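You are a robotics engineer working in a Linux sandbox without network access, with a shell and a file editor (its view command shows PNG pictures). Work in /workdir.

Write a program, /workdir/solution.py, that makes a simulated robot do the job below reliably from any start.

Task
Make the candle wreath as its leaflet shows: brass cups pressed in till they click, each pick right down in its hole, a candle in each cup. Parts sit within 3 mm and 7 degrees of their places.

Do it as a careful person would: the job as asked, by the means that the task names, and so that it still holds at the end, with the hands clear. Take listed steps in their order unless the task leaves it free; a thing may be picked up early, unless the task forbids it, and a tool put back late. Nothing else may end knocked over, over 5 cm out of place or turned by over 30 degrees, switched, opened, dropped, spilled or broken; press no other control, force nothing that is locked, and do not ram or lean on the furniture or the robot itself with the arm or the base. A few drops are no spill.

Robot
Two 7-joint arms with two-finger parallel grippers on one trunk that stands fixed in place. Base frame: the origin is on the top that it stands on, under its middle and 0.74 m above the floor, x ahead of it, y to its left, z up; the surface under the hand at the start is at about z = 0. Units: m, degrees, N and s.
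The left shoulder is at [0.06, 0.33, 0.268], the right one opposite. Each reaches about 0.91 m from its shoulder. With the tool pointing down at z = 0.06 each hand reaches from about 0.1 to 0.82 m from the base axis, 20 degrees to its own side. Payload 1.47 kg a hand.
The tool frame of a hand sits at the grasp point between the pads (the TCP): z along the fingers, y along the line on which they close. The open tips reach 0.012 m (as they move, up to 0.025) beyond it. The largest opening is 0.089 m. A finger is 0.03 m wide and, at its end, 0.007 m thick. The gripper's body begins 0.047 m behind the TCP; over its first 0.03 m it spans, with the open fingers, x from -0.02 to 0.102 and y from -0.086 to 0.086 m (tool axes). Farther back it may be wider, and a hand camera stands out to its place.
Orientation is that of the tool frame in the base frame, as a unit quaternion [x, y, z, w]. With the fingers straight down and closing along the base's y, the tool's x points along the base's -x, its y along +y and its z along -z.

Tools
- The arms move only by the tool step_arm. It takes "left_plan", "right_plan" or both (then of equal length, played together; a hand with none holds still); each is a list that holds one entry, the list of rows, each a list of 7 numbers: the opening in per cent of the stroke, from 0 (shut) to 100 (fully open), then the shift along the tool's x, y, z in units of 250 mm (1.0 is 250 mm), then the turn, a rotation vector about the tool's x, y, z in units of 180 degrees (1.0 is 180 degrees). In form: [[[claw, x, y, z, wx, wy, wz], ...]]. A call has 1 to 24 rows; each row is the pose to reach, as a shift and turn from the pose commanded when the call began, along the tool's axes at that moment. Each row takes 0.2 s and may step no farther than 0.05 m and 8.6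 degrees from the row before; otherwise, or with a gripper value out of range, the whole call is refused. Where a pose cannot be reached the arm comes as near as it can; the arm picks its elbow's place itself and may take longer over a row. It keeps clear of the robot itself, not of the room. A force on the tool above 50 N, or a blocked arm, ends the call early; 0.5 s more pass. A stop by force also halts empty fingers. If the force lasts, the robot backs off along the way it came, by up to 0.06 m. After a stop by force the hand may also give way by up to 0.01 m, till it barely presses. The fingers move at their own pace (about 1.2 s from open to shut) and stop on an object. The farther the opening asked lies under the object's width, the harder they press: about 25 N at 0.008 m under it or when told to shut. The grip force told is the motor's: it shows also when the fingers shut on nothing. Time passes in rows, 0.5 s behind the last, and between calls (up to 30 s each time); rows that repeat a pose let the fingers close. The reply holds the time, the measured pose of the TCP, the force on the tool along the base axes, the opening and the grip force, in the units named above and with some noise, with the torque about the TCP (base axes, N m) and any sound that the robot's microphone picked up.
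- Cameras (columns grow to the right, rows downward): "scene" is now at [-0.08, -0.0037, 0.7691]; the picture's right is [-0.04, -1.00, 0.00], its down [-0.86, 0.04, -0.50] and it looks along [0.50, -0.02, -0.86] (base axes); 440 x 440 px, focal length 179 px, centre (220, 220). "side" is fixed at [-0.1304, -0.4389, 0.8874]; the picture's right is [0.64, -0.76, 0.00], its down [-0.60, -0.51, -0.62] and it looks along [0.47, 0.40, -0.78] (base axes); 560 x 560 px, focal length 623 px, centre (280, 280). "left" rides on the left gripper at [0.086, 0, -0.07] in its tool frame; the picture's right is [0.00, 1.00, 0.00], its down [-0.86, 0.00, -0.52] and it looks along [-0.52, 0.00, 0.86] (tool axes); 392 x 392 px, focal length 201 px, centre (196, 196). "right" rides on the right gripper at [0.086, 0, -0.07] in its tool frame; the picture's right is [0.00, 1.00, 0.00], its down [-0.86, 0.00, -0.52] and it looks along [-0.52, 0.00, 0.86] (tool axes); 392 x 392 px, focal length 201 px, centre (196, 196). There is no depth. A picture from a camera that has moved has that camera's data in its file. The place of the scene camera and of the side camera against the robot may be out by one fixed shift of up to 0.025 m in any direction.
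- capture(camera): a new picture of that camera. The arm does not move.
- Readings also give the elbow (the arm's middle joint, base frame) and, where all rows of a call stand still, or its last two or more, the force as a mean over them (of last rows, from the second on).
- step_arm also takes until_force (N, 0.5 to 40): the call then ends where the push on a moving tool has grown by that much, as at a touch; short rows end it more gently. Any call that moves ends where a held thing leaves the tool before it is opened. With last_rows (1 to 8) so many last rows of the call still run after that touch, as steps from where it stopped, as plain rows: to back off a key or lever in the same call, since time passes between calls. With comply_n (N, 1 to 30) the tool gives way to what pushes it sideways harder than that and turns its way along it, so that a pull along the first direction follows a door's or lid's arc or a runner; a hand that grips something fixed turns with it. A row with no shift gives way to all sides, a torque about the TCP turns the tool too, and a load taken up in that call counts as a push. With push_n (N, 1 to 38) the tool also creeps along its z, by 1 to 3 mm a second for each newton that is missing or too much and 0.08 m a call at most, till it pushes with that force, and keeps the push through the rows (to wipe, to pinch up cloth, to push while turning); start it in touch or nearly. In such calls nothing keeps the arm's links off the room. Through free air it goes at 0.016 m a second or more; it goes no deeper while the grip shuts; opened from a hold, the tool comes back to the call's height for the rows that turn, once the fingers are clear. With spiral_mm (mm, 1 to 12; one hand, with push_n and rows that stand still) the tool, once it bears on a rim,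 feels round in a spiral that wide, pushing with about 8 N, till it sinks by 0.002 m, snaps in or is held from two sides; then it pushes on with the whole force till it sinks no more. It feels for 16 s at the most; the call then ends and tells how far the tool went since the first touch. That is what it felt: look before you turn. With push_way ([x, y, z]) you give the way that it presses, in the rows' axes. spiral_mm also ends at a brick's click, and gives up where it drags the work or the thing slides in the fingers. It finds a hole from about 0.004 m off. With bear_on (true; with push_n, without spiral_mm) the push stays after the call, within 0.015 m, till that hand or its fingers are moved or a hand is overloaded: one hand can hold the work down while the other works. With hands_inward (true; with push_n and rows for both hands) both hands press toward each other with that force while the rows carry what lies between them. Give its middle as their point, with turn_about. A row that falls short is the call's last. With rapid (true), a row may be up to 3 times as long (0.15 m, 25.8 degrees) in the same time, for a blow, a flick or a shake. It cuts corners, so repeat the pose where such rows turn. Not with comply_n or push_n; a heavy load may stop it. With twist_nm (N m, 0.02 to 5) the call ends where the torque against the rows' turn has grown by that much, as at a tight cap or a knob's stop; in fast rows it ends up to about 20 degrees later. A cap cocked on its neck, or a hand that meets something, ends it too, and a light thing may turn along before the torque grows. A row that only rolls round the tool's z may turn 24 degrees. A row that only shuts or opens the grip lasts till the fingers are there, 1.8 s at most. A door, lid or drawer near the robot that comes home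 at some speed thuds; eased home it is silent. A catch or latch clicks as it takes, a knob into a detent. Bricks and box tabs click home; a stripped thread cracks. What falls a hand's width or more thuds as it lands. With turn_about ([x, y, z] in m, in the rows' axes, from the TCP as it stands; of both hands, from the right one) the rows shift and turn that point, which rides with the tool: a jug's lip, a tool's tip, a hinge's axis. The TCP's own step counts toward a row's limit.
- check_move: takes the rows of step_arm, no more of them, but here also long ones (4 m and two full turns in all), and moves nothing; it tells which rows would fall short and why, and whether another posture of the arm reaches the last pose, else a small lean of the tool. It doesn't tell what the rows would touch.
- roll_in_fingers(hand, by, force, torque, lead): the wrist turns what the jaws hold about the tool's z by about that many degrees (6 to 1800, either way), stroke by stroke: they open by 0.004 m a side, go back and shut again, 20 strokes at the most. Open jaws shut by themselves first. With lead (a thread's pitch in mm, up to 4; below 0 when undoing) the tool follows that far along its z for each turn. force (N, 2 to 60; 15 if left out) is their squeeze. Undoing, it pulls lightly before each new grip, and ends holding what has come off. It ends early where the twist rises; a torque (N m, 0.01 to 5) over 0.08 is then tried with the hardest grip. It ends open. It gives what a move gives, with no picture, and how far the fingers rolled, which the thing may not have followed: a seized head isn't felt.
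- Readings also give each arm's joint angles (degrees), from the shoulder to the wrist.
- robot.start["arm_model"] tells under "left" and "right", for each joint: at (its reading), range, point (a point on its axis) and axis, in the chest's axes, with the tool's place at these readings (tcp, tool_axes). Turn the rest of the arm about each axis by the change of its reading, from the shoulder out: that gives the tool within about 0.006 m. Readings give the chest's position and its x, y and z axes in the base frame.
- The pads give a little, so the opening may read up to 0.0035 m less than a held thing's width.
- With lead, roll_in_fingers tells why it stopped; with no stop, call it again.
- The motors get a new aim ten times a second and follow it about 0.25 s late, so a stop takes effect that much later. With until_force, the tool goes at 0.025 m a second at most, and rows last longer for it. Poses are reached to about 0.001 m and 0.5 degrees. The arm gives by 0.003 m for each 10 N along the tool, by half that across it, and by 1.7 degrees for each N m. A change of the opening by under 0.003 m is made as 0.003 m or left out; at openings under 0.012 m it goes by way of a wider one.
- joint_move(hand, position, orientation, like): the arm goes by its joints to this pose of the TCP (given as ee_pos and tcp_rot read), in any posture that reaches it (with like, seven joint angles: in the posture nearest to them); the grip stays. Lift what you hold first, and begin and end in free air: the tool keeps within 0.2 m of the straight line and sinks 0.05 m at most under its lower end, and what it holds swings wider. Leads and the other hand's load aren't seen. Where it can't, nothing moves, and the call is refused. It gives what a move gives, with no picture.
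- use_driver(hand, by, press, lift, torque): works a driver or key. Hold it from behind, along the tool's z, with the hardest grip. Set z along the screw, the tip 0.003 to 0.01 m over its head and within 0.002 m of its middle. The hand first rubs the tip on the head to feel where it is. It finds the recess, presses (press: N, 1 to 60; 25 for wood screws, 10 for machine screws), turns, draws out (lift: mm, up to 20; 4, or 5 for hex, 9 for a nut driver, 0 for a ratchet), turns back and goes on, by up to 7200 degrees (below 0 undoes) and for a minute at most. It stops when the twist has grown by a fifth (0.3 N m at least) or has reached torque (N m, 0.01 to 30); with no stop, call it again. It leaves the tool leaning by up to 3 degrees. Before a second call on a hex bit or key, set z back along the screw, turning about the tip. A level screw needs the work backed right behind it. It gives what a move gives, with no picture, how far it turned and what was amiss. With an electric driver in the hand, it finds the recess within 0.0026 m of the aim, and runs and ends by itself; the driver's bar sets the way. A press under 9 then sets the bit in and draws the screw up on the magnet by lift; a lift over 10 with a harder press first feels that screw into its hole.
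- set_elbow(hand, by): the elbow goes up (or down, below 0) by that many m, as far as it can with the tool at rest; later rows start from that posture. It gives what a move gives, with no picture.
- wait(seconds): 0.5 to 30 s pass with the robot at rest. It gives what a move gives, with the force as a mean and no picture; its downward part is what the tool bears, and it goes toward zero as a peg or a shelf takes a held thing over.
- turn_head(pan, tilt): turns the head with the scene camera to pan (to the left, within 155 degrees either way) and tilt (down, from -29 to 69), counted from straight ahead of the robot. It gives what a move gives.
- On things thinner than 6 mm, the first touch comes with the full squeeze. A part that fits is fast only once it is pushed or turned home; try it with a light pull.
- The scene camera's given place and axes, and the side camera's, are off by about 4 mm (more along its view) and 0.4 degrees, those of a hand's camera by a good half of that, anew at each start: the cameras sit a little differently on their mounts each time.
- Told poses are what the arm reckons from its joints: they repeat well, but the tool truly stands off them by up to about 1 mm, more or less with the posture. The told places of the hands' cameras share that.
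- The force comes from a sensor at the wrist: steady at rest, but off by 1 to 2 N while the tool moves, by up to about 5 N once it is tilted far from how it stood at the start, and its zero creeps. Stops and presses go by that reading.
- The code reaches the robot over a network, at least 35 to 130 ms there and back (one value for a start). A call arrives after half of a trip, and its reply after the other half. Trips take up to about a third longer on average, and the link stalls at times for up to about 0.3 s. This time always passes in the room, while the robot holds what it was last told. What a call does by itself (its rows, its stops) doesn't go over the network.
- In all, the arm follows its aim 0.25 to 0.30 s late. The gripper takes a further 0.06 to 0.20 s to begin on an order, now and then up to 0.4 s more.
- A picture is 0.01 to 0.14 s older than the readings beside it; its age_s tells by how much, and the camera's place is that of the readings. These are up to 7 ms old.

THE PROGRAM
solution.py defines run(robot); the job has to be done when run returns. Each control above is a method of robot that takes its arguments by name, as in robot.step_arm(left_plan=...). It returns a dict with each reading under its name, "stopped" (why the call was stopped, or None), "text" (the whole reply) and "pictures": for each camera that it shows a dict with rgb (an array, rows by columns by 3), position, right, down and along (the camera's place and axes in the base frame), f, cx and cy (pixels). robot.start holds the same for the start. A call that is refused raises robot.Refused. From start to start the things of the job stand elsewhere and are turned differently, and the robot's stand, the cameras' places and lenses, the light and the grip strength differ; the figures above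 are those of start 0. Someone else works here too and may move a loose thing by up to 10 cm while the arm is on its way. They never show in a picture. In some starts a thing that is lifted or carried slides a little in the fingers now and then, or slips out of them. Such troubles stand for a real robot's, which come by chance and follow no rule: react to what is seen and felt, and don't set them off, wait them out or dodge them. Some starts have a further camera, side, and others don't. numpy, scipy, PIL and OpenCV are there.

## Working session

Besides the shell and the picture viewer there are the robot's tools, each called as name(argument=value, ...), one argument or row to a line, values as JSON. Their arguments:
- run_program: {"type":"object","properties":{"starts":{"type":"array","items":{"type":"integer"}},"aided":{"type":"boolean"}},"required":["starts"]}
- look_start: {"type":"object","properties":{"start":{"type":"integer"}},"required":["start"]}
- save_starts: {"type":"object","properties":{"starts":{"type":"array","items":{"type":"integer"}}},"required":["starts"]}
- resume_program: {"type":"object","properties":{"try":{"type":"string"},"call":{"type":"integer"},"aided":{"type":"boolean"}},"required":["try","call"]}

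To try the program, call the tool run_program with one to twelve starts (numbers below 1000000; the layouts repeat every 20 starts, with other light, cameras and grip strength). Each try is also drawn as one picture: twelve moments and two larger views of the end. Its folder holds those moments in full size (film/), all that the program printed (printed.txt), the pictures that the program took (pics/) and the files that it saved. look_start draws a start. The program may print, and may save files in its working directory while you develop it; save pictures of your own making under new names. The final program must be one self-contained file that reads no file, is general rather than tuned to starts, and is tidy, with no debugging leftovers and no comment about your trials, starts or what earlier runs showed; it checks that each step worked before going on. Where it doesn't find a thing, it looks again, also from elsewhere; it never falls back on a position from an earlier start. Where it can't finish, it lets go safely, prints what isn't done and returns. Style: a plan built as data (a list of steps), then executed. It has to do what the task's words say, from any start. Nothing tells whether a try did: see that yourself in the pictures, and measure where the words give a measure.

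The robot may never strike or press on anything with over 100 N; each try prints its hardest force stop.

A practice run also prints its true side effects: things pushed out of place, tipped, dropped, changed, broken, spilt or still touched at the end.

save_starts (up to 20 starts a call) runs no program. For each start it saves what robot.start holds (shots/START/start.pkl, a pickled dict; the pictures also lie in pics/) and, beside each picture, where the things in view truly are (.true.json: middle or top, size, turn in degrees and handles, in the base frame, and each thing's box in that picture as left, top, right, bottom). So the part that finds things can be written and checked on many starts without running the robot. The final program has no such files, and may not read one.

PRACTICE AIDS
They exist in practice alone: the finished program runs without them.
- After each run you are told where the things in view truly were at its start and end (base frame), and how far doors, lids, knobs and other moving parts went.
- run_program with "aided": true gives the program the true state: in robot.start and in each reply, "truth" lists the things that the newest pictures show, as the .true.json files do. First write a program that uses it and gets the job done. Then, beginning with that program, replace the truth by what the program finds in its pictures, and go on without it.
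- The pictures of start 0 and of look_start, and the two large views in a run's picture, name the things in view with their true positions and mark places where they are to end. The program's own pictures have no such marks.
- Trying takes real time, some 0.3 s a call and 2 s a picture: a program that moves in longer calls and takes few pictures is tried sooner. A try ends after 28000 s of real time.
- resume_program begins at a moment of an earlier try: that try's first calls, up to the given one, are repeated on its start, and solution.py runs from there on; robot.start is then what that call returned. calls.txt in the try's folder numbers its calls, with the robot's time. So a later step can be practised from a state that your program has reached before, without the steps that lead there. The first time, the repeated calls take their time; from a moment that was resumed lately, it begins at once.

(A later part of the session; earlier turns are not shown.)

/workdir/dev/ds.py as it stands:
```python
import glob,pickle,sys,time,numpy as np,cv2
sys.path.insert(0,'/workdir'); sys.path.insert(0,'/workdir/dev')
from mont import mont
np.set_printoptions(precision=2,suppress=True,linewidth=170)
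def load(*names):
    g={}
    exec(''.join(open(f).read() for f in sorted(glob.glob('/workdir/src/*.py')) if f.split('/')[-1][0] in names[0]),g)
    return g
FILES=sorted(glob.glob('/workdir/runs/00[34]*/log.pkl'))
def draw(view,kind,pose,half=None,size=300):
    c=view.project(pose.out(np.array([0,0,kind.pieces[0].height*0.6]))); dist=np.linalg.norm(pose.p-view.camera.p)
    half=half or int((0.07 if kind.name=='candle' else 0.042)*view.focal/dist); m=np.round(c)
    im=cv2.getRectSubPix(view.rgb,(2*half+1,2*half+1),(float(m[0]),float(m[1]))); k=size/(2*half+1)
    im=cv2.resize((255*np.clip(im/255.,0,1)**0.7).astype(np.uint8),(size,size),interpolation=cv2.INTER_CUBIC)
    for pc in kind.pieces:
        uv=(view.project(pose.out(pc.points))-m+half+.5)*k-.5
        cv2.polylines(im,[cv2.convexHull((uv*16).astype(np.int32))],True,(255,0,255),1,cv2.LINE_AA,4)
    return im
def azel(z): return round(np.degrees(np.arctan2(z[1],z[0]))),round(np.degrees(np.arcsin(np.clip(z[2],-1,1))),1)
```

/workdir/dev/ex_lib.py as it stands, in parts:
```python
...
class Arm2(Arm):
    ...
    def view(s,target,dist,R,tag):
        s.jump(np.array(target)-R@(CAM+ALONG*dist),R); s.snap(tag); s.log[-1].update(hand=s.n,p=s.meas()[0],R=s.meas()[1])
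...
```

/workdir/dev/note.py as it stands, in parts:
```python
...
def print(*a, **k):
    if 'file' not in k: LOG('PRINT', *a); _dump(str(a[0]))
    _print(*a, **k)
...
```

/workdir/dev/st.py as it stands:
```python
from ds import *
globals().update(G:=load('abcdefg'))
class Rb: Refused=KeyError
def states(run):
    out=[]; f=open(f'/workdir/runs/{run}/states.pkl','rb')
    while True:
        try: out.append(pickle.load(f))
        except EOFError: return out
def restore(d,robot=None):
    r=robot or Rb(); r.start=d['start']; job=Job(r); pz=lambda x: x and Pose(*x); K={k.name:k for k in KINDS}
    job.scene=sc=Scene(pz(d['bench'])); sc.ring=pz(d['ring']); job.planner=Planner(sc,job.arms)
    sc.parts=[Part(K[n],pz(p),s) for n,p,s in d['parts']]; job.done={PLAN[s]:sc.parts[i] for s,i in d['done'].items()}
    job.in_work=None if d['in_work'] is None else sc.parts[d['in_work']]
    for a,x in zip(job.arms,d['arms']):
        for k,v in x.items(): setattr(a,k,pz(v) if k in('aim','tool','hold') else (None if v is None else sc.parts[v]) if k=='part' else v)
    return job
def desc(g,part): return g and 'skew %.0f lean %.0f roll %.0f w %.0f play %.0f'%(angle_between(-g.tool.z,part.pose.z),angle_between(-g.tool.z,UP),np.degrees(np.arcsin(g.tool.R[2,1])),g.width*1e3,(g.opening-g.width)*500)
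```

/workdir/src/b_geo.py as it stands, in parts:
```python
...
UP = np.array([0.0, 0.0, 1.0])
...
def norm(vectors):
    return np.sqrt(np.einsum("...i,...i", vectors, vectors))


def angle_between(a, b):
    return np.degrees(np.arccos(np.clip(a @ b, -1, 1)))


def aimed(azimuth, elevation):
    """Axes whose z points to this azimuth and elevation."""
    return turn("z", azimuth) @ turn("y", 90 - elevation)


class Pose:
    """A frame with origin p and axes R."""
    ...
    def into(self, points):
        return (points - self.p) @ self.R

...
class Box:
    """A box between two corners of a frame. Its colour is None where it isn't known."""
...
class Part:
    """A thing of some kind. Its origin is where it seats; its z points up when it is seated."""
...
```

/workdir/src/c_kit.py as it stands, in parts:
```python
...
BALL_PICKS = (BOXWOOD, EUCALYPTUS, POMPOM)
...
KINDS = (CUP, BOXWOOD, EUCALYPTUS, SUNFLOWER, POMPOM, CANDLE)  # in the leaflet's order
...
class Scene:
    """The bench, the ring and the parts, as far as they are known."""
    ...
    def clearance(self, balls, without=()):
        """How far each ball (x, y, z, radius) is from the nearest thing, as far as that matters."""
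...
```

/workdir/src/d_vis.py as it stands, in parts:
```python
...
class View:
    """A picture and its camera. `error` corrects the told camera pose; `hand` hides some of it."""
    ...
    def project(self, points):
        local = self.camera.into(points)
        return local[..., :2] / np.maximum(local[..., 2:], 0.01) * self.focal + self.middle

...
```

```bash
cd /workdir/runs; for s in 28 30 33 35; do echo "=== $s"; grep -E "DROP|PRINT|examine|lay |end|Trace" 012_start$s/log.txt | cut -c1-140 | awk '{k=$3 $4 $5; if($3=="PRINT"){ if(seen[$0 ~ /no way/ ? $4 $5 $NF $(NF-1) : NR]++>0) {skip=1; next} ; skip=0} else if(skip && $3=="examine") next; print}' | head -60; done
```

```text
=== 28
[42 71] examine brass cup (-35.1 -417.8 12.1) az-55 el89.1 0.94 0.97 
[50 85] examine sunflower pick (69.7 -166.8 14.4) az28 el25.4 0.72 0.98  TRUE-est (-0.3 -0.6 1.9) tilt 71
[59 105] examine brass cup (84.8 420.7 18.4) az91 el-12.3 0.83 0.94 
[65 115] examine brass cup (-72.0 406.1 11.6) az-52 el86.0 0.91 0.96 
[75 137] DROP sunflower pick f 0.95 (10.6 -479.0 158.3)
[77 139] PRINT Hole 2: dropped on purpose.
[87 154] examine sunflower pick (39.2 -399.3 13.5) az-99 el8.7 0.81 0.90  TRUE-est (1.4 1.4 0.8) tilt 83
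[99 188] lay (-0.0 499.5 11.3) az-89 el44.0 off -2.1 lean 56 F [0.1, -0.5, 0.7]
[109 203] examine brass cup (2.2 500.1 10.0) az-92 el44.0 0.88 0.96 
[138 263] DROP brass cup f 0.94 (-59.2 101.7 126.6)
[140 265] PRINT Hole 6: dropped on purpose.
[150 278] examine brass cup (-62.4 103.9 45.3) az174 el89.2 0.96 0.98 
[173 320] DROP brass cup f 0.96 (-66.1 -86.8 130.2)
[175 323] PRINT Hole 10: dropped on purpose.
[185 337] examine brass cup (-65.9 -88.4 45.3) az81 el88.9 0.96 0.98 
[243 450] DROP boxwood pick f 0.13 (-93.6 251.4 146.2)
[245 453] PRINT Hole 7: dropped on purpose.
[255 464] examine boxwood pick (-88.7 301.1 67.3) az87 el-46.2 0.90 0.96  TRUE-est (-1.3 -1.3 2.8) tilt 134
[265 489] lay (14.7 464.7 10.8) az120 el19.9 off 2.9 lean 20 F [0.5, 0.3, -0.4]
[274 503] examine boxwood pick (17.1 462.0 8.7) az119 el18.8 0.94 0.95  TRUE-est (-0.6 -0.4 0.9) tilt 70
[298 551] DROP boxwood pick f 0.71 (-54.4 -157.0 151.8)
[300 554] PRINT Hole 11: dropped on purpose.
[310 568] examine boxwood pick (-48.4 -150.9 35.5) az-113 el19.3 0.96 0.98  TRUE-est (-2.1 -1.2 -6.1) tilt 43
[316 582] PRINT Hole 11: the fingers didn't close on the boxwood pick.
[325 597] examine boxwood pick (-86.1 -161.3 35.1) az-39 el18.2 0.97 0.97  TRUE-est (14.9 2.8 -5.3) tilt 43
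[335 619] lay (-24.7 -475.5 26.2) az-30 el20.2 off 18.4 lean 10 F [-0.1, 0.2, 0.6]
[347 639] examine boxwood pick (-2.4 -455.6 7.6) az-115 el20.1 0.96 0.96  TRUE-est (1.1 0.2 1.7) tilt 70
[357 666] lay (25.3 -475.1 8.1) az-149 el19.8 off 0.1 lean 11 F [-0.4, 1.0, 0.8]
[366 679] examine boxwood pick (25.3 -474.2 7.9) az-153 el18.4 0.96 0.96  TRUE-est (1.8 0.6 0.8) tilt 71
[470 882] DROP sunflower pick f 0.30 (70.0 153.1 156.9)
[472 884] PRINT Hole 0: dropped on purpose.
[486 905] examine sunflower pick (72.9 163.7 20.5) az68 el52.4 0.87 0.95  TRUE-est (-1.1 -2.6 0.8) tilt 45
[530 1037] lay (26.2 -474.6 7.9) az-149 el19.9 off 0.1 lean 5 F [-0.7, 0.4, 0.2]
[539 1050] examine sunflower pick (26.0 -474.1 7.5) az-151 el20.5 0.84 0.91  TRUE-est (2.9 0.3 0.6) tilt 71
[563 1117] PRINT Hole 8: the sunflower pick doesn't sit right.
[571 1128] examine sunflower pick (-95.4 -27.7 39.3) az122 el20.8 0.66 0.64  TRUE-est (2.1 -0.5 0.8) tilt 72
[574 1138] PRINT Hole 8: the sunflower pick isn't where it was.
[583 1151] examine sunflower pick (-95.7 -27.7 38.8) az121 el21.6 0.67 0.66  TRUE-est (2.2 -0.5 1.1) tilt 72
[597 1189] lay (0.2 -518.9 8.1) az90 el20.2 off 0.5 lean 3 F [-0.4, 1.0, 0.6]
[606 1203] examine sunflower pick (0.4 -519.2 7.6) az88 el21.9 0.85 0.93  TRUE-est (1.0 -1.6 0.3) tilt 71
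[633 1259] DROP pompom pick f 0.17 (37.7 251.6 144.7)
[635 1262] PRINT Hole 4: dropped on purpose.
[646 1277] examine pompom pick (70.5 194.3 34.9) az171 el24.7 0.93 0.98  TRUE-est (-2.1 11.6 2.1) tilt 70
[652 1290] PRINT Hole 4: the fingers didn't close on the pompom pick.
[662 1306] examine pompom pick (60.5 172.3 36.9) az121 el20.8 0.93 0.98  TRUE-est (3.2 21.7 1.1) tilt 70
[669 1323] PRINT Hole 4: the fingers didn't close on the pompom pick.
[680 1339] examine pompom pick (14.2 196.6 35.2) az-3 el22.2 0.93 0.99  TRUE-est (22.6 9.7 1.4) tilt 71
[689 1360] PRINT Hole 4: the fingers didn't close on the pompom pick.
[699 1376] examine pompom pick (14.2 178.5 39.6) az26 el15.6 0.92 0.99  TRUE-est (22.8 15.5 -0.2) tilt 70
[716 1416] lay (-28.7 489.9 8.0) az0 el19.8 off 0.0 lean 10 F [0.0, 0.0, -0.1]
[725 1429] examine pompom pick (30.9 497.5 7.9) az-164 el19.7 0.87 0.99  TRUE-est (1.0 0.1 0.4) tilt 71
[736 1456] lay (-28.8 490.5 8.5) az0 el19.9 off 0.5 lean 8 F [-0.2, -0.4, 0.3]
[745 1469] examine pompom pick (-26.6 488.5 7.1) az-2 el20.4 0.87 0.99  TRUE-est (-2.5 0.5 1.1) tilt 71
[769 1515] DROP candle f 0.36 (102.1 162.2 158.6)
[771 1518] PRINT Hole 2: dropped on purpose.
[781 1533] examine candle (102.1 161.2 94.6) az80 el-89.6 0.96 0.98  TRUE-est (-0.7 -0.3 6.4) tilt 0
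[781 1533] PRINT Hole 2: there is no way to take the candle.
[788 1548] examine candle (102.5 161.5 95.1) az114 el-89.8 0.96 0.98  TRUE-est (-1.0 -0.3 5.9) tilt 0
[813 1592] DROP candle f 0.00 (103.7 -209.2 148.0)
[815 1595] PRINT Hole 6: dropped on purpose.
=== 30
[42 71] examine brass cup (-26.8 -417.7 10.3) az-88 el42.3 0.87 0.96 
[65 116] DROP brass cup f 1.00 (-77.1 78.1 129.5)
[67 119] PRINT Hole 6: dropped on purpose.
[77 133] examine brass cup (-76.5 77.8 34.9) az145 el88.9 0.96 0.98 
[148 270] DROP boxwood pick f 0.94 (-96.7 55.1 148.8)
[150 272] PRINT Hole 7: dropped on purpose.
[163 291] examine boxwood pick (17.4 -44.9 26.0) az108 el2.7 0.95 0.97  TRUE-est (1.2 0.0 -2.8) tilt 70
[175 316] lay (0.2 -519.3 18.6) az90 el19.9 off 10.6 lean 3 F [0.5, 0.4, 0.0]
[184 330] examine boxwood pick (1.1 -513.6 17.8) az89 el-2.0 0.91 0.94  TRUE-est (0.8 -2.0 1.8) tilt 90
[222 405] DROP boxwood pick f 0.45 (120.0 -333.0 213.5)
[224 408] PRINT Hole 15: dropped on purpose.
[236 426] examine boxwood pick (103.6 -346.2 39.2) az-66 el14.4 0.94 0.97  TRUE-est (15.5 -3.1 -1.4) tilt 65
[250 464] lay (-29.1 -489.6 13.4) az0 el19.8 off 5.4 lean 10 F [0.5, 1.2, -0.3]
[259 477] examine boxwood pick (-6.6 -455.9 8.2) az-36 el19.6 0.94 0.95  TRUE-est (0.1 0.6 1.2) tilt 70
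[345 642] DROP sunflower pick f 0.17 (55.6 178.2 152.5)
[347 645] PRINT Hole 0: dropped on purpose.
[360 666] examine sunflower pick (72.0 163.3 16.5) az-57 el20.7 0.78 0.98  TRUE-est (-1.6 1.3 0.6) tilt 71
[373 700] lay (15.0 464.1 8.1) az120 el19.9 off 0.3 lean 3 F [-0.7, 0.5, 1.2]
[382 714] examine sunflower pick (18.5 462.5 7.5) az123 el18.9 0.88 0.92  TRUE-est (0.2 -0.1 0.9) tilt 71
[425 803] DROP pompom pick f 0.33 (34.7 222.8 146.8)
[427 806] PRINT Hole 4: dropped on purpose.
[437 821] examine pompom pick (-12.4 217.9 68.9) az-173 el-46.6 0.91 0.97  TRUE-est (2.0 1.6 1.3) tilt 134
[437 821] PRINT Hole 4: there is no way to take the pompom pick.
[443 830] examine pompom pick (-11.9 217.8 68.1) az-173 el-45.3 0.89 0.98  TRUE-est (1.8 1.6 1.8) tilt 134
[460 867] PRINT Hole 12: there is no way to take the pompom pick.
[467 878] examine pompom pick (-6.7 226.1 34.8) az-158 el19.9 0.83 0.98  TRUE-est (-0.4 -2.3 17.4) tilt 134
[477 903] lay (-29.1 489.7 6.2) az0 el19.9 off -1.7 lean 5 F [-0.7, 0.0, 0.9]
[486 916] examine pompom pick (4.0 493.7 -15.5) az177 el87.4 0.83 0.98  TRUE-est (-11.3 8.4 26.7) tilt 133
[522 992] DROP candle f 0.03 (106.0 206.2 148.9)
[524 994] PRINT Hole 2: dropped on purpose.
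[535 1009] examine candle (89.7 195.8 38.8) az106 el0.0 0.95 0.99  TRUE-est (0.1 0.9 1.2) tilt 90
[547 1036] lay (106.2 443.8 9.5) az119 el-0.1 off -1.6 lean 3 F [-0.6, 0.1, 0.6]
[556 1049] examine candle (105.8 443.9 9.8) az119 el-0.0 0.95 1.00  TRUE-est (0.0 0.1 1.2) tilt 90
[561 1060] PRINT Hole 2: the candle isn't where it was.
[568 1070] examine candle (108.4 286.4 95.2) az-99 el-83.3 0.94 0.96  TRUE-est (-0.1 1.6 6.5) tilt 6
[568 1070] PRINT Hole 2: there is no way to take the candle.
[574 1080] examine candle (108.2 286.2 94.9) az-99 el-83.8 0.94 0.95  TRUE-est (-0.0 1.6 6.8) tilt 6
[614 1160] lay (106.2 443.9 10.1) az119 el0.0 off -0.8 lean 3 F [-0.4, 1.1, 0.3]
[624 1174] examine candle (105.9 443.6 10.0) az120 el0.0 0.95 1.00  TRUE-est (0.1 0.5 1.0) tilt 90
[635 1196] DROP candle f 0.23 (120.7 357.0 210.6)
[637 1198] PRINT Hole 10: dropped on purpose.
[647 1211] examine candle (107.1 345.4 38.3) az153 el0.2 0.95 0.99  TRUE-est (0.6 0.8 1.6) tilt 90
[664 1245] PRINT Hole 10: the candle doesn't sit right.
[672 1258] examine candle (-77.9 -77.1 125.9) az-116 el-88.9 0.89 0.96  TRUE-est (0.6 0.2 5.1) tilt 0
[672 1258] PRINT Hole 10: there is no way to take the candle.
[678 1272] examine candle (-78.0 -77.6 125.5) az-124 el-89.2 0.90 0.95  TRUE-est (0.6 0.5 5.5) tilt 0
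[690 1300] PRINT Hole 14: there is no way to take the candle.
[696 1314] examine candle (-77.9 -77.4 125.7) az-122 el-89.0 0.90 0.95  TRUE-est (0.7 0.5 5.3) tilt 0
[722 1380] PRINT Not done: the pompom pick at hole 12.
[722 1380] PRINT Not done: the candle at hole 10.
[722 1380] PRINT Not done: the candle at hole 14.
[722 1380] end 17
=== 33
[42 72] examine brass cup (53.9 -396.8 20.6) az-86 el86.7 0.93 0.97 
[49 81] examine brass cup (-58.2 -409.4 13.9) az-89 el28.4 0.88 0.96 
[56 94] examine brass cup (-85.9 405.2 11.7) az-6 el86.3 0.92 0.97 
[62 104] examine brass cup (22.6 406.4 12.1) az91 el89.1 0.96 0.99 
[71 117] DROP brass cup f 0.02 (25.3 402.0 160.4)
[73 120] PRINT Hole 2: dropped on purpose.
[84 138] examine brass cup (23.2 443.1 18.4) az53 el-12.8 0.85 0.90 
[107 182] PRINT Hole 6: the brass cup left the fingers.
[119 202] examine brass cup (54.1 473.2 10.0) az77 el45.6 0.89 0.95 
[130 224] DROP brass cup f 0.00 (55.5 482.2 135.4)
[132 227] PRINT Hole 6: dropped on purpose.
[143 242] examine brass cup (83.7 465.8 18.2) az-50 el-13.0 0.85 0.92 
[155 272] lay (7.9 485.0 12.4) az149 el44.0 off -1.1 lean 56 F [0.2, 1.2, -1.2]
[164 286] examine brass cup (8.6 482.6 9.7) az148 el44.1 0.90 0.95 
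[192 336] DROP brass cup f 0.13 (-44.1 -380.7 140.8)
[194 338] PRINT Hole 10: dropped on purpose.
[207 355] examine brass cup (-16.9 -518.2 9.7) az-23 el44.7 0.86 0.96 
[231 399] DROP brass cup f 1.00 (79.2 -77.9 159.8)
[233 401] PRINT Hole 14: dropped on purpose.
[244 419] examine brass cup (79.2 -77.0 34.9) az-108 el88.2 0.96 0.97 
[296 518] DROP boxwood pick f 0.82 (-52.7 -123.9 152.1)
[298 521] PRINT Hole 11: dropped on purpose.
[309 536] examine boxwood pick (-148.5 -107.4 14.9) az-51 el20.6 0.93 0.97  TRUE-est (22.0 -3.4 6.2) tilt 90
[314 546] PRINT Hole 11: the fingers met something on their way to the boxwood pick.
[322 559] examine boxwood pick (-108.5 -115.9 28.6) az-151 el-3.1 0.95 0.97  TRUE-est (0.8 -1.0 -4.7) tilt 71
[333 581] lay (24.3 -475.2 23.6) az-150 el20.2 off 15.8 lean 26 F [-0.5, 0.3, 2.0]
[343 596] examine boxwood pick (26.8 -473.8 8.6) az-150 el18.6 0.94 0.95  TRUE-est (0.9 -0.0 1.0) tilt 70
[414 734] DROP eucalyptus pick f 0.58 (-61.8 -111.3 148.8)
[416 737] PRINT Hole 9: dropped on purpose.
[427 752] examine eucalyptus pick (-83.6 -166.0 28.7) az15 el-0.5 0.91 0.99  TRUE-est (-1.1 -1.3 -2.6) tilt 80
[427 752] PRINT Hole 9: there is no way to take the eucalyptus pick.
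[436 769] examine eucalyptus pick (-76.1 -138.6 19.0) az-39 el17.9 0.91 1.00  TRUE-est (-4.7 -14.0 1.8) tilt 80
[450 796] PRINT Hole 13: there is no way to take the eucalyptus pick.
[457 808] examine eucalyptus pick (-83.1 -166.4 27.8) az16 el0.2 0.91 1.00  TRUE-est (-1.5 -1.2 -1.8) tilt 80
[521 930] DROP sunflower pick f 0.79 (-66.9 -37.1 147.9)
[523 933] PRINT Hole 8: dropped on purpose.
[533 948] examine sunflower pick (-44.0 -26.2 13.7) az1 el26.8 0.71 0.97  TRUE-est (-1.5 -0.9 2.3) tilt 71
[560 1010] DROP pompom pick f 0.32 (32.9 224.0 145.4)
[562 1013] PRINT Hole 4: dropped on purpose.
[573 1028] examine pompom pick (16.3 158.8 55.4) az106 el-88.5 0.81 0.98  TRUE-est (-0.1 1.1 4.4) tilt 180
[573 1028] PRINT Hole 4: there is no way to take the pompom pick.
[581 1043] examine pompom pick (16.4 159.2 55.5) az98 el-89.4 0.81 0.98  TRUE-est (-0.3 0.9 4.3) tilt 180
[597 1077] PRINT Hole 12: there is no way to take the pompom pick.
[604 1089] examine pompom pick (16.4 159.4 56.0) az-170 el-89.2 0.80 0.97  TRUE-est (-0.0 1.0 3.8) tilt 180
[648 1179] DROP candle f 0.79 (87.6 106.0 171.3)
[650 1183] PRINT Hole 2: dropped on purpose.
[663 1199] examine candle (116.4 92.6 18.8) az51 el-0.1 0.95 0.93  TRUE-est (-0.6 1.6 1.2) tilt 90
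[674 1221] PRINT Hole 2: the candle left the fingers.
[685 1237] examine candle (111.0 93.4 19.1) az51 el-0.1 0.95 0.98  TRUE-est (-0.3 1.8 0.9) tilt 90
[699 1268] lay (-26.6 444.3 9.8) az59 el0.1 off -1.1 lean 6 F [0.7, 0.1, 1.6]
[708 1282] examine candle (-28.6 444.5 9.4) az59 el0.4 0.94 1.00  TRUE-est (0.3 0.9 1.3) tilt 90
[748 1362] DROP candle f 0.37 (50.1 -183.7 159.5)
[750 1364] PRINT Hole 10: dropped on purpose.
[760 1377] examine candle (54.3 -95.2 51.5) az-91 el-14.6 0.85 0.99  TRUE-est (1.5 4.0 2.2) tilt 74
[760 1377] PRINT Hole 10: there is no way to take the candle.
[767 1391] examine candle (53.4 -178.8 27.5) az89 el16.4 0.93 1.00  TRUE-est (0.7 -1.0 1.5) tilt 74
[794 1446] lay (26.3 536.4 9.7) az-119 el0.2 off -1.1 lean 2 F [1.1, 0.2, 0.7]
[804 1461] examine candle (28.7 532.4 10.0) az-119 el-0.0 0.95 1.00  TRUE-est (-0.2 1.8 1.0) tilt 90
[817 1494] lay (-26.4 444.1 9.8) az59 el0.2 off -1.0 lean 1 F [1.0, 0.1, 0.7]
[826 1509] examine candle (-26.9 441.1 9.1) az59 el0.4 0.94 1.00  TRUE-est (0.3 1.5 1.6) tilt 90
=== 35
[42 73] examine brass cup (-71.9 -420.0 19.1) az-89 el-14.6 0.85 0.95 
[48 83] examine brass cup (8.0 -408.5 12.4) az109 el87.9 0.95 0.98 
[56 98] examine brass cup (-12.1 410.5 13.2) az87 el31.5 0.91 0.97 
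[65 117] DROP brass cup f 0.55 (82.6 209.9 131.7)
[67 120] PRINT Hole 2: dropped on purpose.
[78 135] examine brass cup (80.9 208.7 47.7) az-175 el-14.3 0.89 0.95 
[83 146] PRINT Hole 2: the fingers met something on their way to the brass cup.
[92 161] examine brass cup (81.0 208.5 47.0) az-176 el-11.6 0.89 0.96 
[100 181] PRINT Hole 2: the fingers didn't close on the brass cup.
[110 196] examine brass cup (80.9 208.6 47.3) az-175 el-12.2 0.88 0.96 
[124 231] lay (-9.1 489.8 12.0) az0 el44.1 off -1.4 lean 56 F [0.3, 0.1, 0.4]
[133 246] examine brass cup (-10.5 489.8 10.2) az6 el45.3 0.91 0.96 
[164 307] DROP brass cup f 0.74 (-9.8 163.0 133.7)
[166 309] PRINT Hole 6: dropped on purpose.
[176 324] examine brass cup (-1.2 161.4 19.4) az-35 el44.6 0.91 0.99 
[217 410] DROP brass cup f 0.02 (-71.2 -432.3 76.4)
[219 413] PRINT Hole 14: dropped on purpose.
[231 431] examine brass cup (-38.0 -431.5 19.1) az-4 el-13.2 0.86 0.94 
[243 462] lay (5.2 -498.4 12.4) az119 el44.0 off -1.1 lean 54 F [0.8, 0.0, 0.6]
[252 476] examine brass cup (7.9 -498.8 10.6) az107 el42.3 0.92 0.97 
[277 526] DROP boxwood pick f 0.39 (-48.0 173.0 160.6)
[279 529] PRINT Hole 3: dropped on purpose.
[290 544] examine boxwood pick (-97.8 172.3 15.4) az-40 el22.8 0.93 0.98  TRUE-est (21.2 3.1 8.1) tilt 98
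[296 559] PRINT Hole 3: the fingers met something on their way to the boxwood pick.
[305 574] examine boxwood pick (-91.6 179.2 18.4) az-57 el17.0 0.93 0.98  TRUE-est (18.3 -0.2 6.7) tilt 98
[312 592] PRINT Hole 3: the fingers met something on their way to the boxwood pick.
[320 606] examine boxwood pick (-73.0 154.5 -3.6) az-167 el83.6 0.93 0.98  TRUE-est (10.1 11.3 16.9) tilt 98
[320 606] PRINT Hole 3: there is no way to take the boxwood pick.
[327 622] examine boxwood pick (-79.5 153.3 -3.5) az6 el84.0 0.94 0.98  TRUE-est (13.1 11.9 16.8) tilt 98
[351 672] DROP boxwood pick f 0.81 (-89.5 -10.7 158.1)
[353 675] PRINT Hole 7: dropped on purpose.
[367 696] examine boxwood pick (-143.2 68.6 16.6) az56 el22.3 0.95 0.99  TRUE-est (4.1 26.8 1.0) tilt 70
[367 696] PRINT Hole 7: there is no way to take the boxwood pick.
[374 708] examine boxwood pick (-130.4 122.7 20.6) az-84 el13.8 0.96 0.99  TRUE-est (-1.6 1.9 -0.6) tilt 70
[403 772] DROP boxwood pick f 1.00 (-0.3 490.3 122.2)
[405 775] PRINT Hole 11: dropped on purpose.
[416 791] examine boxwood pick (-24.3 443.6 -14.4) az-62 el88.7 0.87 0.94  TRUE-est (-12.2 1.3 26.6) tilt 134
[416 791] PRINT Hole 11: there is no way to take the boxwood pick.
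[424 806] examine boxwood pick (-24.0 443.8 -14.2) az-81 el88.7 0.87 0.95  TRUE-est (-12.5 1.2 26.4) tilt 134
[443 847] PRINT Hole 11: the fingers met something on their way to the boxwood pick.
[451 860] examine boxwood pick (-91.7 179.3 18.6) az-58 el16.5 0.93 0.98  TRUE-est (18.6 -0.2 6.7) tilt 98
[456 871] PRINT Hole 11: the fingers met something on their way to the boxwood pick.
[464 885] examine boxwood pick (-73.4 155.7 -3.5) az-151 el83.3 0.93 0.98  TRUE-est (9.5 10.6 16.8) tilt 98
[464 885] PRINT Hole 15: there is no way to take the boxwood pick.
[471 899] examine boxwood pick (-91.2 180.0 18.7) az-60 el16.1 0.93 0.98  TRUE-est (17.6 -0.5 6.6) tilt 98
[476 911] PRINT Hole 15: the fingers met something on their way to the boxwood pick.
[485 925] examine boxwood pick (-79.6 154.5 -3.7) az-6 el84.6 0.94 0.98  TRUE-est (12.4 11.1 17.0) tilt 98
[497 952] PRINT Hole 15: the fingers met something on their way to the boxwood pick.
[506 966] examine boxwood pick (-92.4 179.8 18.5) az-58 el16.5 0.93 0.98  TRUE-est (18.2 -0.7 6.7) tilt 98
[513 984] PRINT Hole 15: the fingers met something on their way to the boxwood pick.
[521 998] examine boxwood pick (-93.5 179.1 18.9) az-56 el16.2 0.93 0.98  TRUE-est (19.0 -0.2 6.4) tilt 98
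[526 1010] PRINT Hole 15: the fingers met something on their way to the boxwood pick.
[535 1025] examine boxwood pick (-74.9 153.8 -3.7) az163 el86.1 0.93 0.99  TRUE-est (10.3 11.3 17.0) tilt 98
[604 1159] DROP sunflower pick f 0.49 (85.5 117.1 155.1)
[606 1163] PRINT Hole 0: dropped on purpose.
[621 1186] examine sunflower pick (111.8 111.2 13.2) az-52 el27.5 0.80 0.97  TRUE-est (-1.3 3.4 2.7) tilt 71
[621 1186] PRINT Hole 0: there is no way to take the sunflower pick.
[628 1204] examine sunflower pick (112.8 113.5 16.0) az-57 el21.6 0.71 0.97  TRUE-est (-1.9 1.9 0.9) tilt 71
[645 1244] PRINT Hole 8: there is no way to take the sunflower pick.
[651 1258] examine sunflower pick (112.7 113.6 16.3) az-57 el21.9 0.69 0.98  TRUE-est (-1.9 1.9 0.6) tilt 71
```

View /workdir/runs/012_start25/fits1.png

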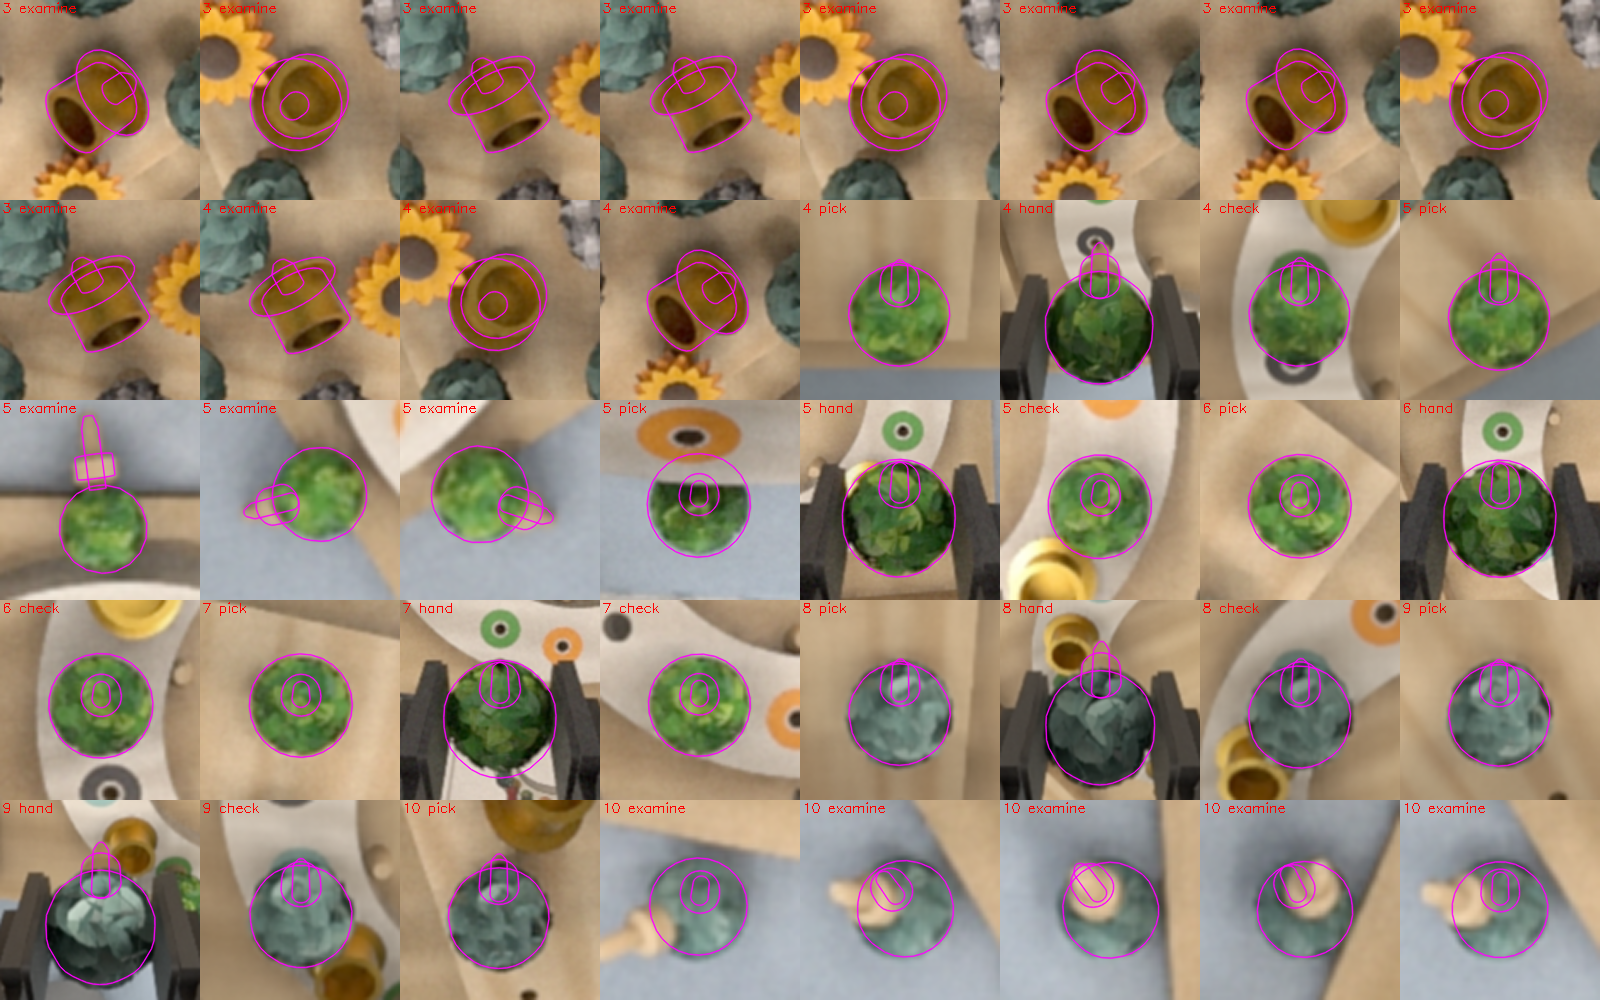

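```bash
cd /workdir/runs; grep -l "left the fingers" */log.txt; for f in $(grep -l "left the fingers" */log.txt); do echo "== $f"; grep -B5 -A2 "left the fingers" $f | cut -c1-170; done; for d in 008* 012*; do echo $d $(grep -c "^\[.*\] grip" $d/log.txt); done; grep -h "hand moved" 008*/log.txt 012*/log.txt | awk '{gsub(/[()]/,""); d=sqrt($5*$5+$6*$6+$7*$7); if(d>3.5||$9>2) print}' | cut -c1-150 | head -50
```

```text
008_start23/log.txt
012_start33/log.txt
== 008_start23/log.txt
[123 220] PRINT While standing clear: it found no way there; nothing moved.
[124 236] == step 2 brass cup 10
[127 241] pick loose (-53.3 -406.2 12.5) moved (0.1 0.3 -0.1) 0.95 0.96 
[130 246] grip right opening 0.0289 skew 6 lean 7 F [-0.1, 0.1, 0.7]
[132 251]    ! joint_move None heard None stopped stopped (right hand): the held thing left the tool; the commanded pose is now the measured one
[132 251] PRINT Hole 10: the brass cup left the fingers.
[135 263] lay (-0.0 499.6 12.0) az-90 el44.1 off -1.4 lean 57 F [1.5, -0.1, 0.9]
[138 269] PRINT Hole 10: the brass cup left the fingers.
[150 289] examine brass cup (-23.3 -252.9 38.9) az159 el43.6 0.93 0.92
[184 349] examine brass cup (-1.8 500.9 10.1) az-93 el44.3 0.87 0.96
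== 012_start33/log.txt
[97 166] press at (0.6 -0.8 0.2) F [-1.0, 0.7, 1.0] True
[99 169] == step 1 brass cup 6
[103 175] pick loose (22.9 442.8 18.4) moved (-0.3 -0.3 0.0) 0.82 0.86 
[106 180] grip left opening 0.0291 skew 102 lean 1 F [0.4, 0.1, 0.4]
[107 182]    ! step_arm None heard None stopped stopped in row 8 (left hand): the held thing left the tool; the commanded pose is now the measured one
[107 182] PRINT Hole 6: the brass cup left the fingers.
[107 182] == step 1 brass cup 6
[119 202] examine brass cup (54.1 473.2 10.0) az77 el45.6 0.89 0.95 
--
[650 1183] == step 16 candle 2
[663 1199] examine candle (116.4 92.6 18.8) az51 el-0.1 0.95 0.93  TRUE-est (-0.6 1.6 1.2) tilt 90
[668 1210] pick loose (116.7 93.1 19.0) moved (0.3 0.5 0.1) 0.94 0.84  TRUE-est (-0.8 1.1 1.1) tilt 90
[671 1216] grip left opening 0.0216 skew 84 lean 6 F [0.6, 0.0, 1.4]
[674 1221]    ! joint_move None heard thud stopped stopped (left hand): the held thing left the tool; the commanded pose is now the measured one
[674 1221] PRINT Hole 2: the candle left the fingers.
[674 1221] == step 16 candle 2
[685 1237] examine candle (111.0 93.4 19.1) az51 el-0.1 0.95 0.98  TRUE-est (-0.3 1.8 0.9) tilt 90
008_start21 20
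008_start23 15
008_start24 21
008_start38 21
012_start21 36
012_start23 29
012_start25 28
012_start26 32
012_start28 39
012_start30 31
012_start33 38
012_start35 29
[407 1086] hand moved 0.1 0.1 -4.4 tilt 0.6 0.92 0.88 op 0.0377  TRUE-est -0.3 -1.7 -2.1 tilt 2
[1100 1896] hand moved 1.2 0.1 3.5 tilt 0.2 0.08 0.00 op 0.0355  TRUE-est -1.9 -0.2 1.6 tilt 1
[496 923] hand moved 0.6 -0.5 1.0 tilt 2.9 0.88 0.88 op 0.0383  TRUE-est -0.9 -2.1 0.2 tilt 7
[512 988] hand moved -0.7 0.9 -1.5 tilt 3.8 0.90 0.85 op 0.038  TRUE-est 0.8 0.3 -0.0 tilt 3
[118 208] hand moved 1.7 0.3 -3.7 tilt 0.9 0.96 0.83 op 0.0291 
[271 499] hand moved -3.3 0.5 3.3 tilt 0.1 0.96 0.76 op 0.0356  TRUE-est 0.9 -0.3 1.2 tilt 2
[598 1124] hand moved 0.1 -0.2 4.3 tilt 0.1 0.98 0.67 op 0.0216  TRUE-est 1.5 -0.3 2.2 tilt 0
[639 1227] hand moved 0.3 0.1 -0.4 tilt 2.2 0.89 0.75 op 0.0387  TRUE-est 0.2 0.3 -0.5 tilt 0
[770 1509] hand moved 0.3 -0.2 -3.6 tilt 0.7 0.95 0.86 op 0.0356  TRUE-est -1.5 0.2 -1.5 tilt 0
```

```bash
cd /workdir; cat > dev/ex.py <<'EOF'
from st import *
K={k.name:k for k in KINDS}
def exams(pattern='012_*'):
    out=[]
    for f in sorted(glob.glob(f'/workdir/runs/{pattern}/exam.pkl')):
        h=open(f,'rb')
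        while True:
            try: e=pickle.load(h); e['run']=f.split('/')[-2]; out.append(e)
            except EOFError: break
    return out
def build(e):
    sc=Scene(Pose(*e['bench'])); sc.ring=Pose(*e['ring']); sc.parts=[Part(K[n],Pose(*p),s) for n,p,s in e['parts']]
    views=[]
    for d in e['views']:
        v=View.__new__(View); v.rgb=d['rgb'].astype(np.float32); v.told=Pose(*d['told']); v.camera=Pose(*d['camera']); v.focal=d['focal']; v.middle=d['middle']; v.white=d['white']
        v.size=np.array(v.rgb.shape[1::-1]); v.hand=[Box(Pose(*p),-h,h) for p,h in d['hand']]; views.append(v)
    return sc,views
def truth(e):
    kind=K[e['kind']]; p=Part(kind,Pose(*e['pose']))
    T=[t for t in (e['truth'][-1] or []) if t['name'].split()[-2:][0] in kind.name or kind.name in t['name']]
    if not T: return None
    t=min(T,key=lambda t:norm(np.array(t['centre'])-p.centre))
    return t if norm(np.array(t['centre'])-p.centre)<0.06 else None
def unique(E):
    out=[]
    for e in E:
        c=Part(K[e['kind']],Pose(*e['pose'])).centre; t=truth(e); key=np.array(t['centre']) if t else c
        if e['q'][0]>0.15 and not any(o['run']==e['run'] and o['kind']==e['kind'] and norm(o['key']-key)<0.004 for o in out): e['key']=key; out.append(e)
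    return out
if __name__=='__main__':
    E=unique(exams()); pickle.dump(E,open('dev/E.pkl','wb')); print(len(E),Counter(e['kind'] for e in E)); print(truth([e for e in E if 'box' in e['kind']][0]))
EOF
cd /workdir && PYTHONPATH=dev python dev/ex.py
```

```text
Traceback (most recent call last):
  File "/workdir/dev/ex.py", line 1, in <module>
    from st import *
  File "/workdir/dev/st.py", line 1, in <module>
    from ds import *
  File "/workdir/dev/ds.py", line 1, in <module>
    import glob,pickle,sys,time,numpy as np,cv2
ModuleNotFoundError: No module named 'cv2'
```

```bash
cd /workdir && python dev/ex.py; cat > dev/t24.py <<'EOF'
from ex import *
E=pickle.load(open('dev/E.pkl','rb')); ims=[]
for i,e in enumerate(E):
    kind=K[e['kind']]
    if kind not in BALL_PICKS: continue
    t=truth(e); p=Part(kind,Pose(*e['pose'])); sc,views=build(e); c=sc.bench.into(p.centre)
    if not t or abs(c[1])>0.4 or abs(c[0])>0.18: continue
    z=p.centre-t['centre']; z/=norm(z); row=[]
    for v in views:
        m=np.round(v.project(p.centre)); half=int(0.055*v.focal/norm(p.centre-v.camera.p))
        im=cv2.resize(cv2.getRectSubPix(v.rgb,(2*half+1,)*2,tuple(map(float,m))),(200,200),interpolation=cv2.INTER_CUBIC).clip(0,255).astype(np.uint8)
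        tip=(v.project(p.centre-0.056*z)-m+half)*200/(2*half+1); cv2.circle(im,tuple(map(int,tip)),2,(255,0,255),-1); row.append(im)
    cv2.putText(row[0],'%d t%d'%(i,t['tilt']),(2,14),0,0.5,(255,0,0)); ims.append(np.hstack(row))
print(len(ims)); ims+= [ims[0]*0]*(-len(ims)%3)
M=np.vstack([np.hstack(ims[i:i+3]) for i in range(0,len(ims),3)]); cv2.imwrite('v/a.png',M[:1000,:,::-1]); cv2.imwrite('v/b.png',M[1000:2000,:,::-1])
EOF
python dev/t24.py
```

```text
153 Counter({'brass cup': 57, 'candle': 25, 'pompom pick': 23, 'sunflower pick': 22, 'boxwood pick': 20, 'eucalyptus pick': 6})
{'name': 'boxwood pick', 'centre': [0.275, 0.314, 0.045], 'size': [0.037, 0.037, 0.067], 'yaw': -82.0, 'tilt': 0, 'foot_top_z': [0.011, 0.078]}
31
```

View /workdir/v/a.png

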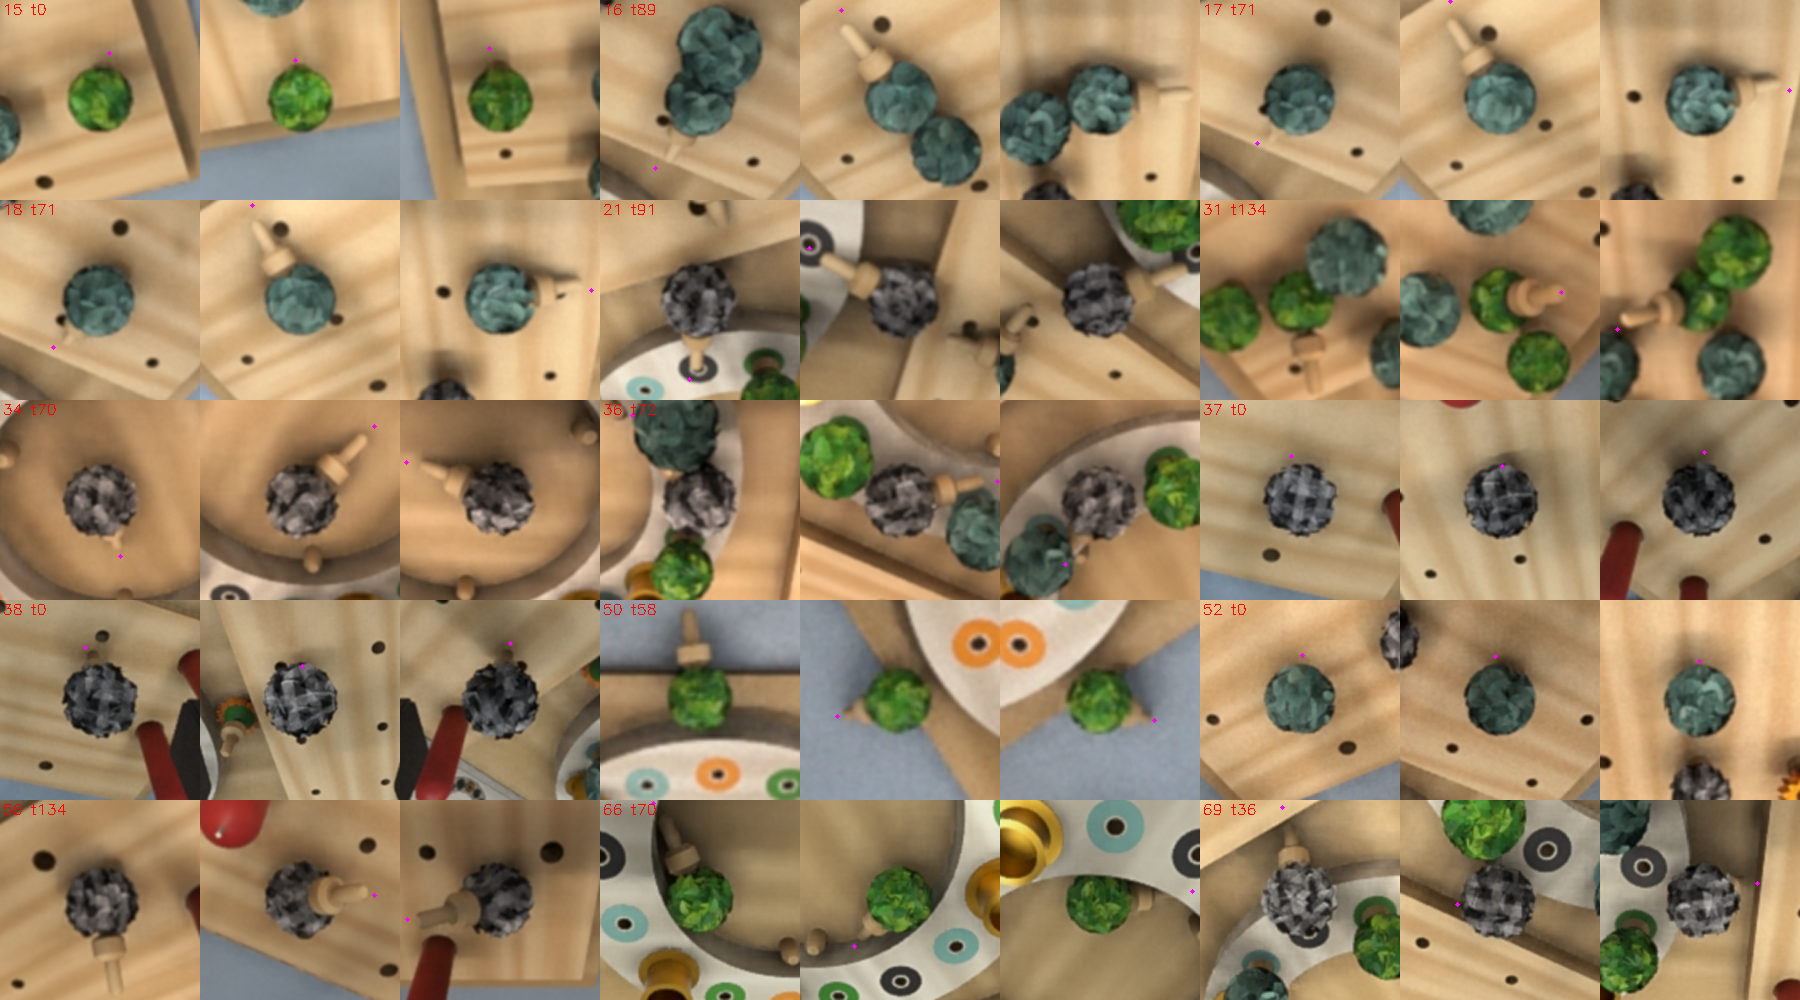

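```bash
cd /workdir; cat > dev/t25.py <<'EOF'
from ex import *
E=pickle.load(open('dev/E.pkl','rb'))
def sphere(n):
    k=np.arange(n)+0.5; return [aimed(137.508*i,np.degrees(np.arcsin(1-2*i/n))) for i in k]
WAYS=sphere(600)
def tensor(view):
    im=np.log(view.rgb+15); gx,gy=cv2.Sobel(im,-1,1,0)/8,cv2.Sobel(im,-1,0,1)/8
    a,b,c=(gx*gx).sum(2),(gx*gy).sum(2),(gy*gy).sum(2)
    return np.dstack([a-c,2*b])/(a+c+G0**2)[...,None]
def edge_score(view,T,centre,axes,sc):
    eye=view.camera.p
    hs=np.array([-0.013,-0.01,-0.007,-0.004,-0.0015,0.001,0.003,0.005,0.008])-0.031; rs=np.array([0.0035]*5+[0.008]*4)
    side=np.cross(axes,centre-eye); side/=norm(side)[:,None]+1e-9
    P=centre+axes[:,None,None]*hs[None,None,:,None]+side[:,None,None]*rs[None,None,:,None]*np.array([1,-1])[None,:,None,None]
    uv=view.project(P); t=view.project(P+axes[:,None,None]*0.001)-uv; L=norm(t); t/=L[...,None]+1e-9
    scale=view.focal/norm(centre-eye)*0.001
    s=cv2.remap(T,uv.reshape(len(axes),-1,2).astype(np.float32),None,cv2.INTER_LINEAR).reshape(*uv.shape)
    agree=-(s[...,0]*(t[...,0]**2-t[...,1]**2)+s[...,1]*2*t[...,0]*t[...,1])
    ray=P-eye; d=norm(ray); ray/=d[...,None]
    along=ray@(centre-eye); off=norm(eye+ray*along[...,None]-centre)
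    vis=(off>0.021)|(d<along)
    return (agree*vis*L/scale).sum((1,2))/18
for G0 in (0.015,0.03,0.06):
  errs=[]
  for i,e in enumerate(E):
    kind=K[e['kind']]
    if kind not in BALL_PICKS: continue
    t=truth(e); p=Part(kind,Pose(*e['pose'])); sc,views=build(e)
    if not t or t['tilt']<5: continue
    z=p.centre-t['centre']; z[2]=0; z=z/norm(z)*np.sin(np.radians(t['tilt']))+UP*np.cos(np.radians(t['tilt']))
    axes=np.array([R[:,2] for R in WAYS])
    S=sum(edge_score(v,tensor(v),p.centre,axes,sc) for v in views)
    tips=np.array([[(*(p.centre-a*h),r) for h,r in((0.046,0.002),(0.027,0.007))] for a in axes]); ok=sc.clearance(tips).min(1)>-0.004
    S=np.where(ok,S,-1); n=S.argmax(); far=axes@axes[n]<0.85
    errs.append((i,t['tilt'],round(angle_between(axes[n],z)),round(S[n],2),round(S[far].max(),2),round(angle_between(p.pose.z,z))))
  print(G0,sum(x[2]<20 for x in errs),len(errs),'old',sum(x[5]<20 for x in errs)); print(' '.join('[%d t%d e%d %.2f/%.2f]'%x[:5] for x in errs if G0==0.03 or x[2]>=20))
EOF
python dev/t25.py
```

```text
0.015 32 44 old 23
[31 t134 e122 0.94/0.86] [36 t72 e23 1.12/0.62] [50 t58 e109 1.17/0.98] [69 t36 e98 0.95/0.78] [85 t134 e97 1.43/0.80] [87 t43 e77 1.27/0.99] [94 t70 e23 1.05/0.82] [95 t70 e23 0.97/0.86] [102 t70 e21 1.14/0.79] [104 t65 e125 1.31/1.09] [130 t180 e86 0.83/0.83] [145 t70 e160 1.56/1.28]
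0.03 33 44 old 23
[16 t89 e5 0.93/0.65] [17 t71 e5 0.77/0.25] [18 t71 e6 1.22/0.40] [21 t91 e4 1.12/0.86] [31 t134 e122 0.88/0.77] [32 t134 e4 1.19/0.42] [34 t70 e0 1.12/0.44] [35 t71 e8 1.18/0.50] [36 t72 e23 1.04/0.58] [39 t70 e8 1.64/0.50] [50 t58 e109 1.04/0.87] [51 t134 e4 1.20/0.70] [56 t134 e7 1.10/0.80] [57 t133 e3 1.61/0.16] [66 t70 e11 1.19/0.71] [69 t36 e98 0.82/0.67] [71 t70 e9 1.28/0.51] [72 t92 e3 1.20/0.36] [73 t90 e4 1.77/0.54] [85 t134 e97 1.05/0.63] [86 t70 e9 1.35/0.34] [87 t43 e77 1.09/0.91] [88 t70 e2 1.50/0.70] [89 t71 e6 1.22/0.32] [94 t70 e2 0.92/0.68] [95 t70 e23 0.89/0.74] [96 t71 e4 1.28/0.71] [97 t71 e4 1.44/0.53] [102 t70 e21 0.99/0.41] [103 t90 e8 1.52/0.58] [104 t65 e133 1.12/0.99] [105 t70 e6 1.61/0.42] [108 t134 e4 1.09/0.65] [109 t133 e4 1.48/0.39] [125 t90 e3 1.45/0.34] [126 t71 e7 1.33/0.55] [127 t70 e2 1.36/0.50] [128 t80 e15 1.35/0.80] [130 t180 e86 0.78/0.75] [144 t98 e8 1.15/0.63] [145 t70 e160 1.48/1.08] [146 t134 e4 1.92/0.34] [149 t134 e1 1.56/0.55] [150 t133 e2 1.43/0.29]
0.06 33 44 old 23
[31 t134 e122 0.79/0.66] [36 t72 e23 0.86/0.55] [50 t58 e109 0.78/0.71] [69 t36 e98 0.62/0.58] [85 t134 e110 0.60/0.51] [87 t43 e75 0.92/0.82] [95 t70 e23 0.70/0.53] [102 t70 e21 0.82/0.15] [104 t65 e133 0.86/0.82] [130 t180 e86 0.65/0.59] [145 t70 e160 1.26/0.91]
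```

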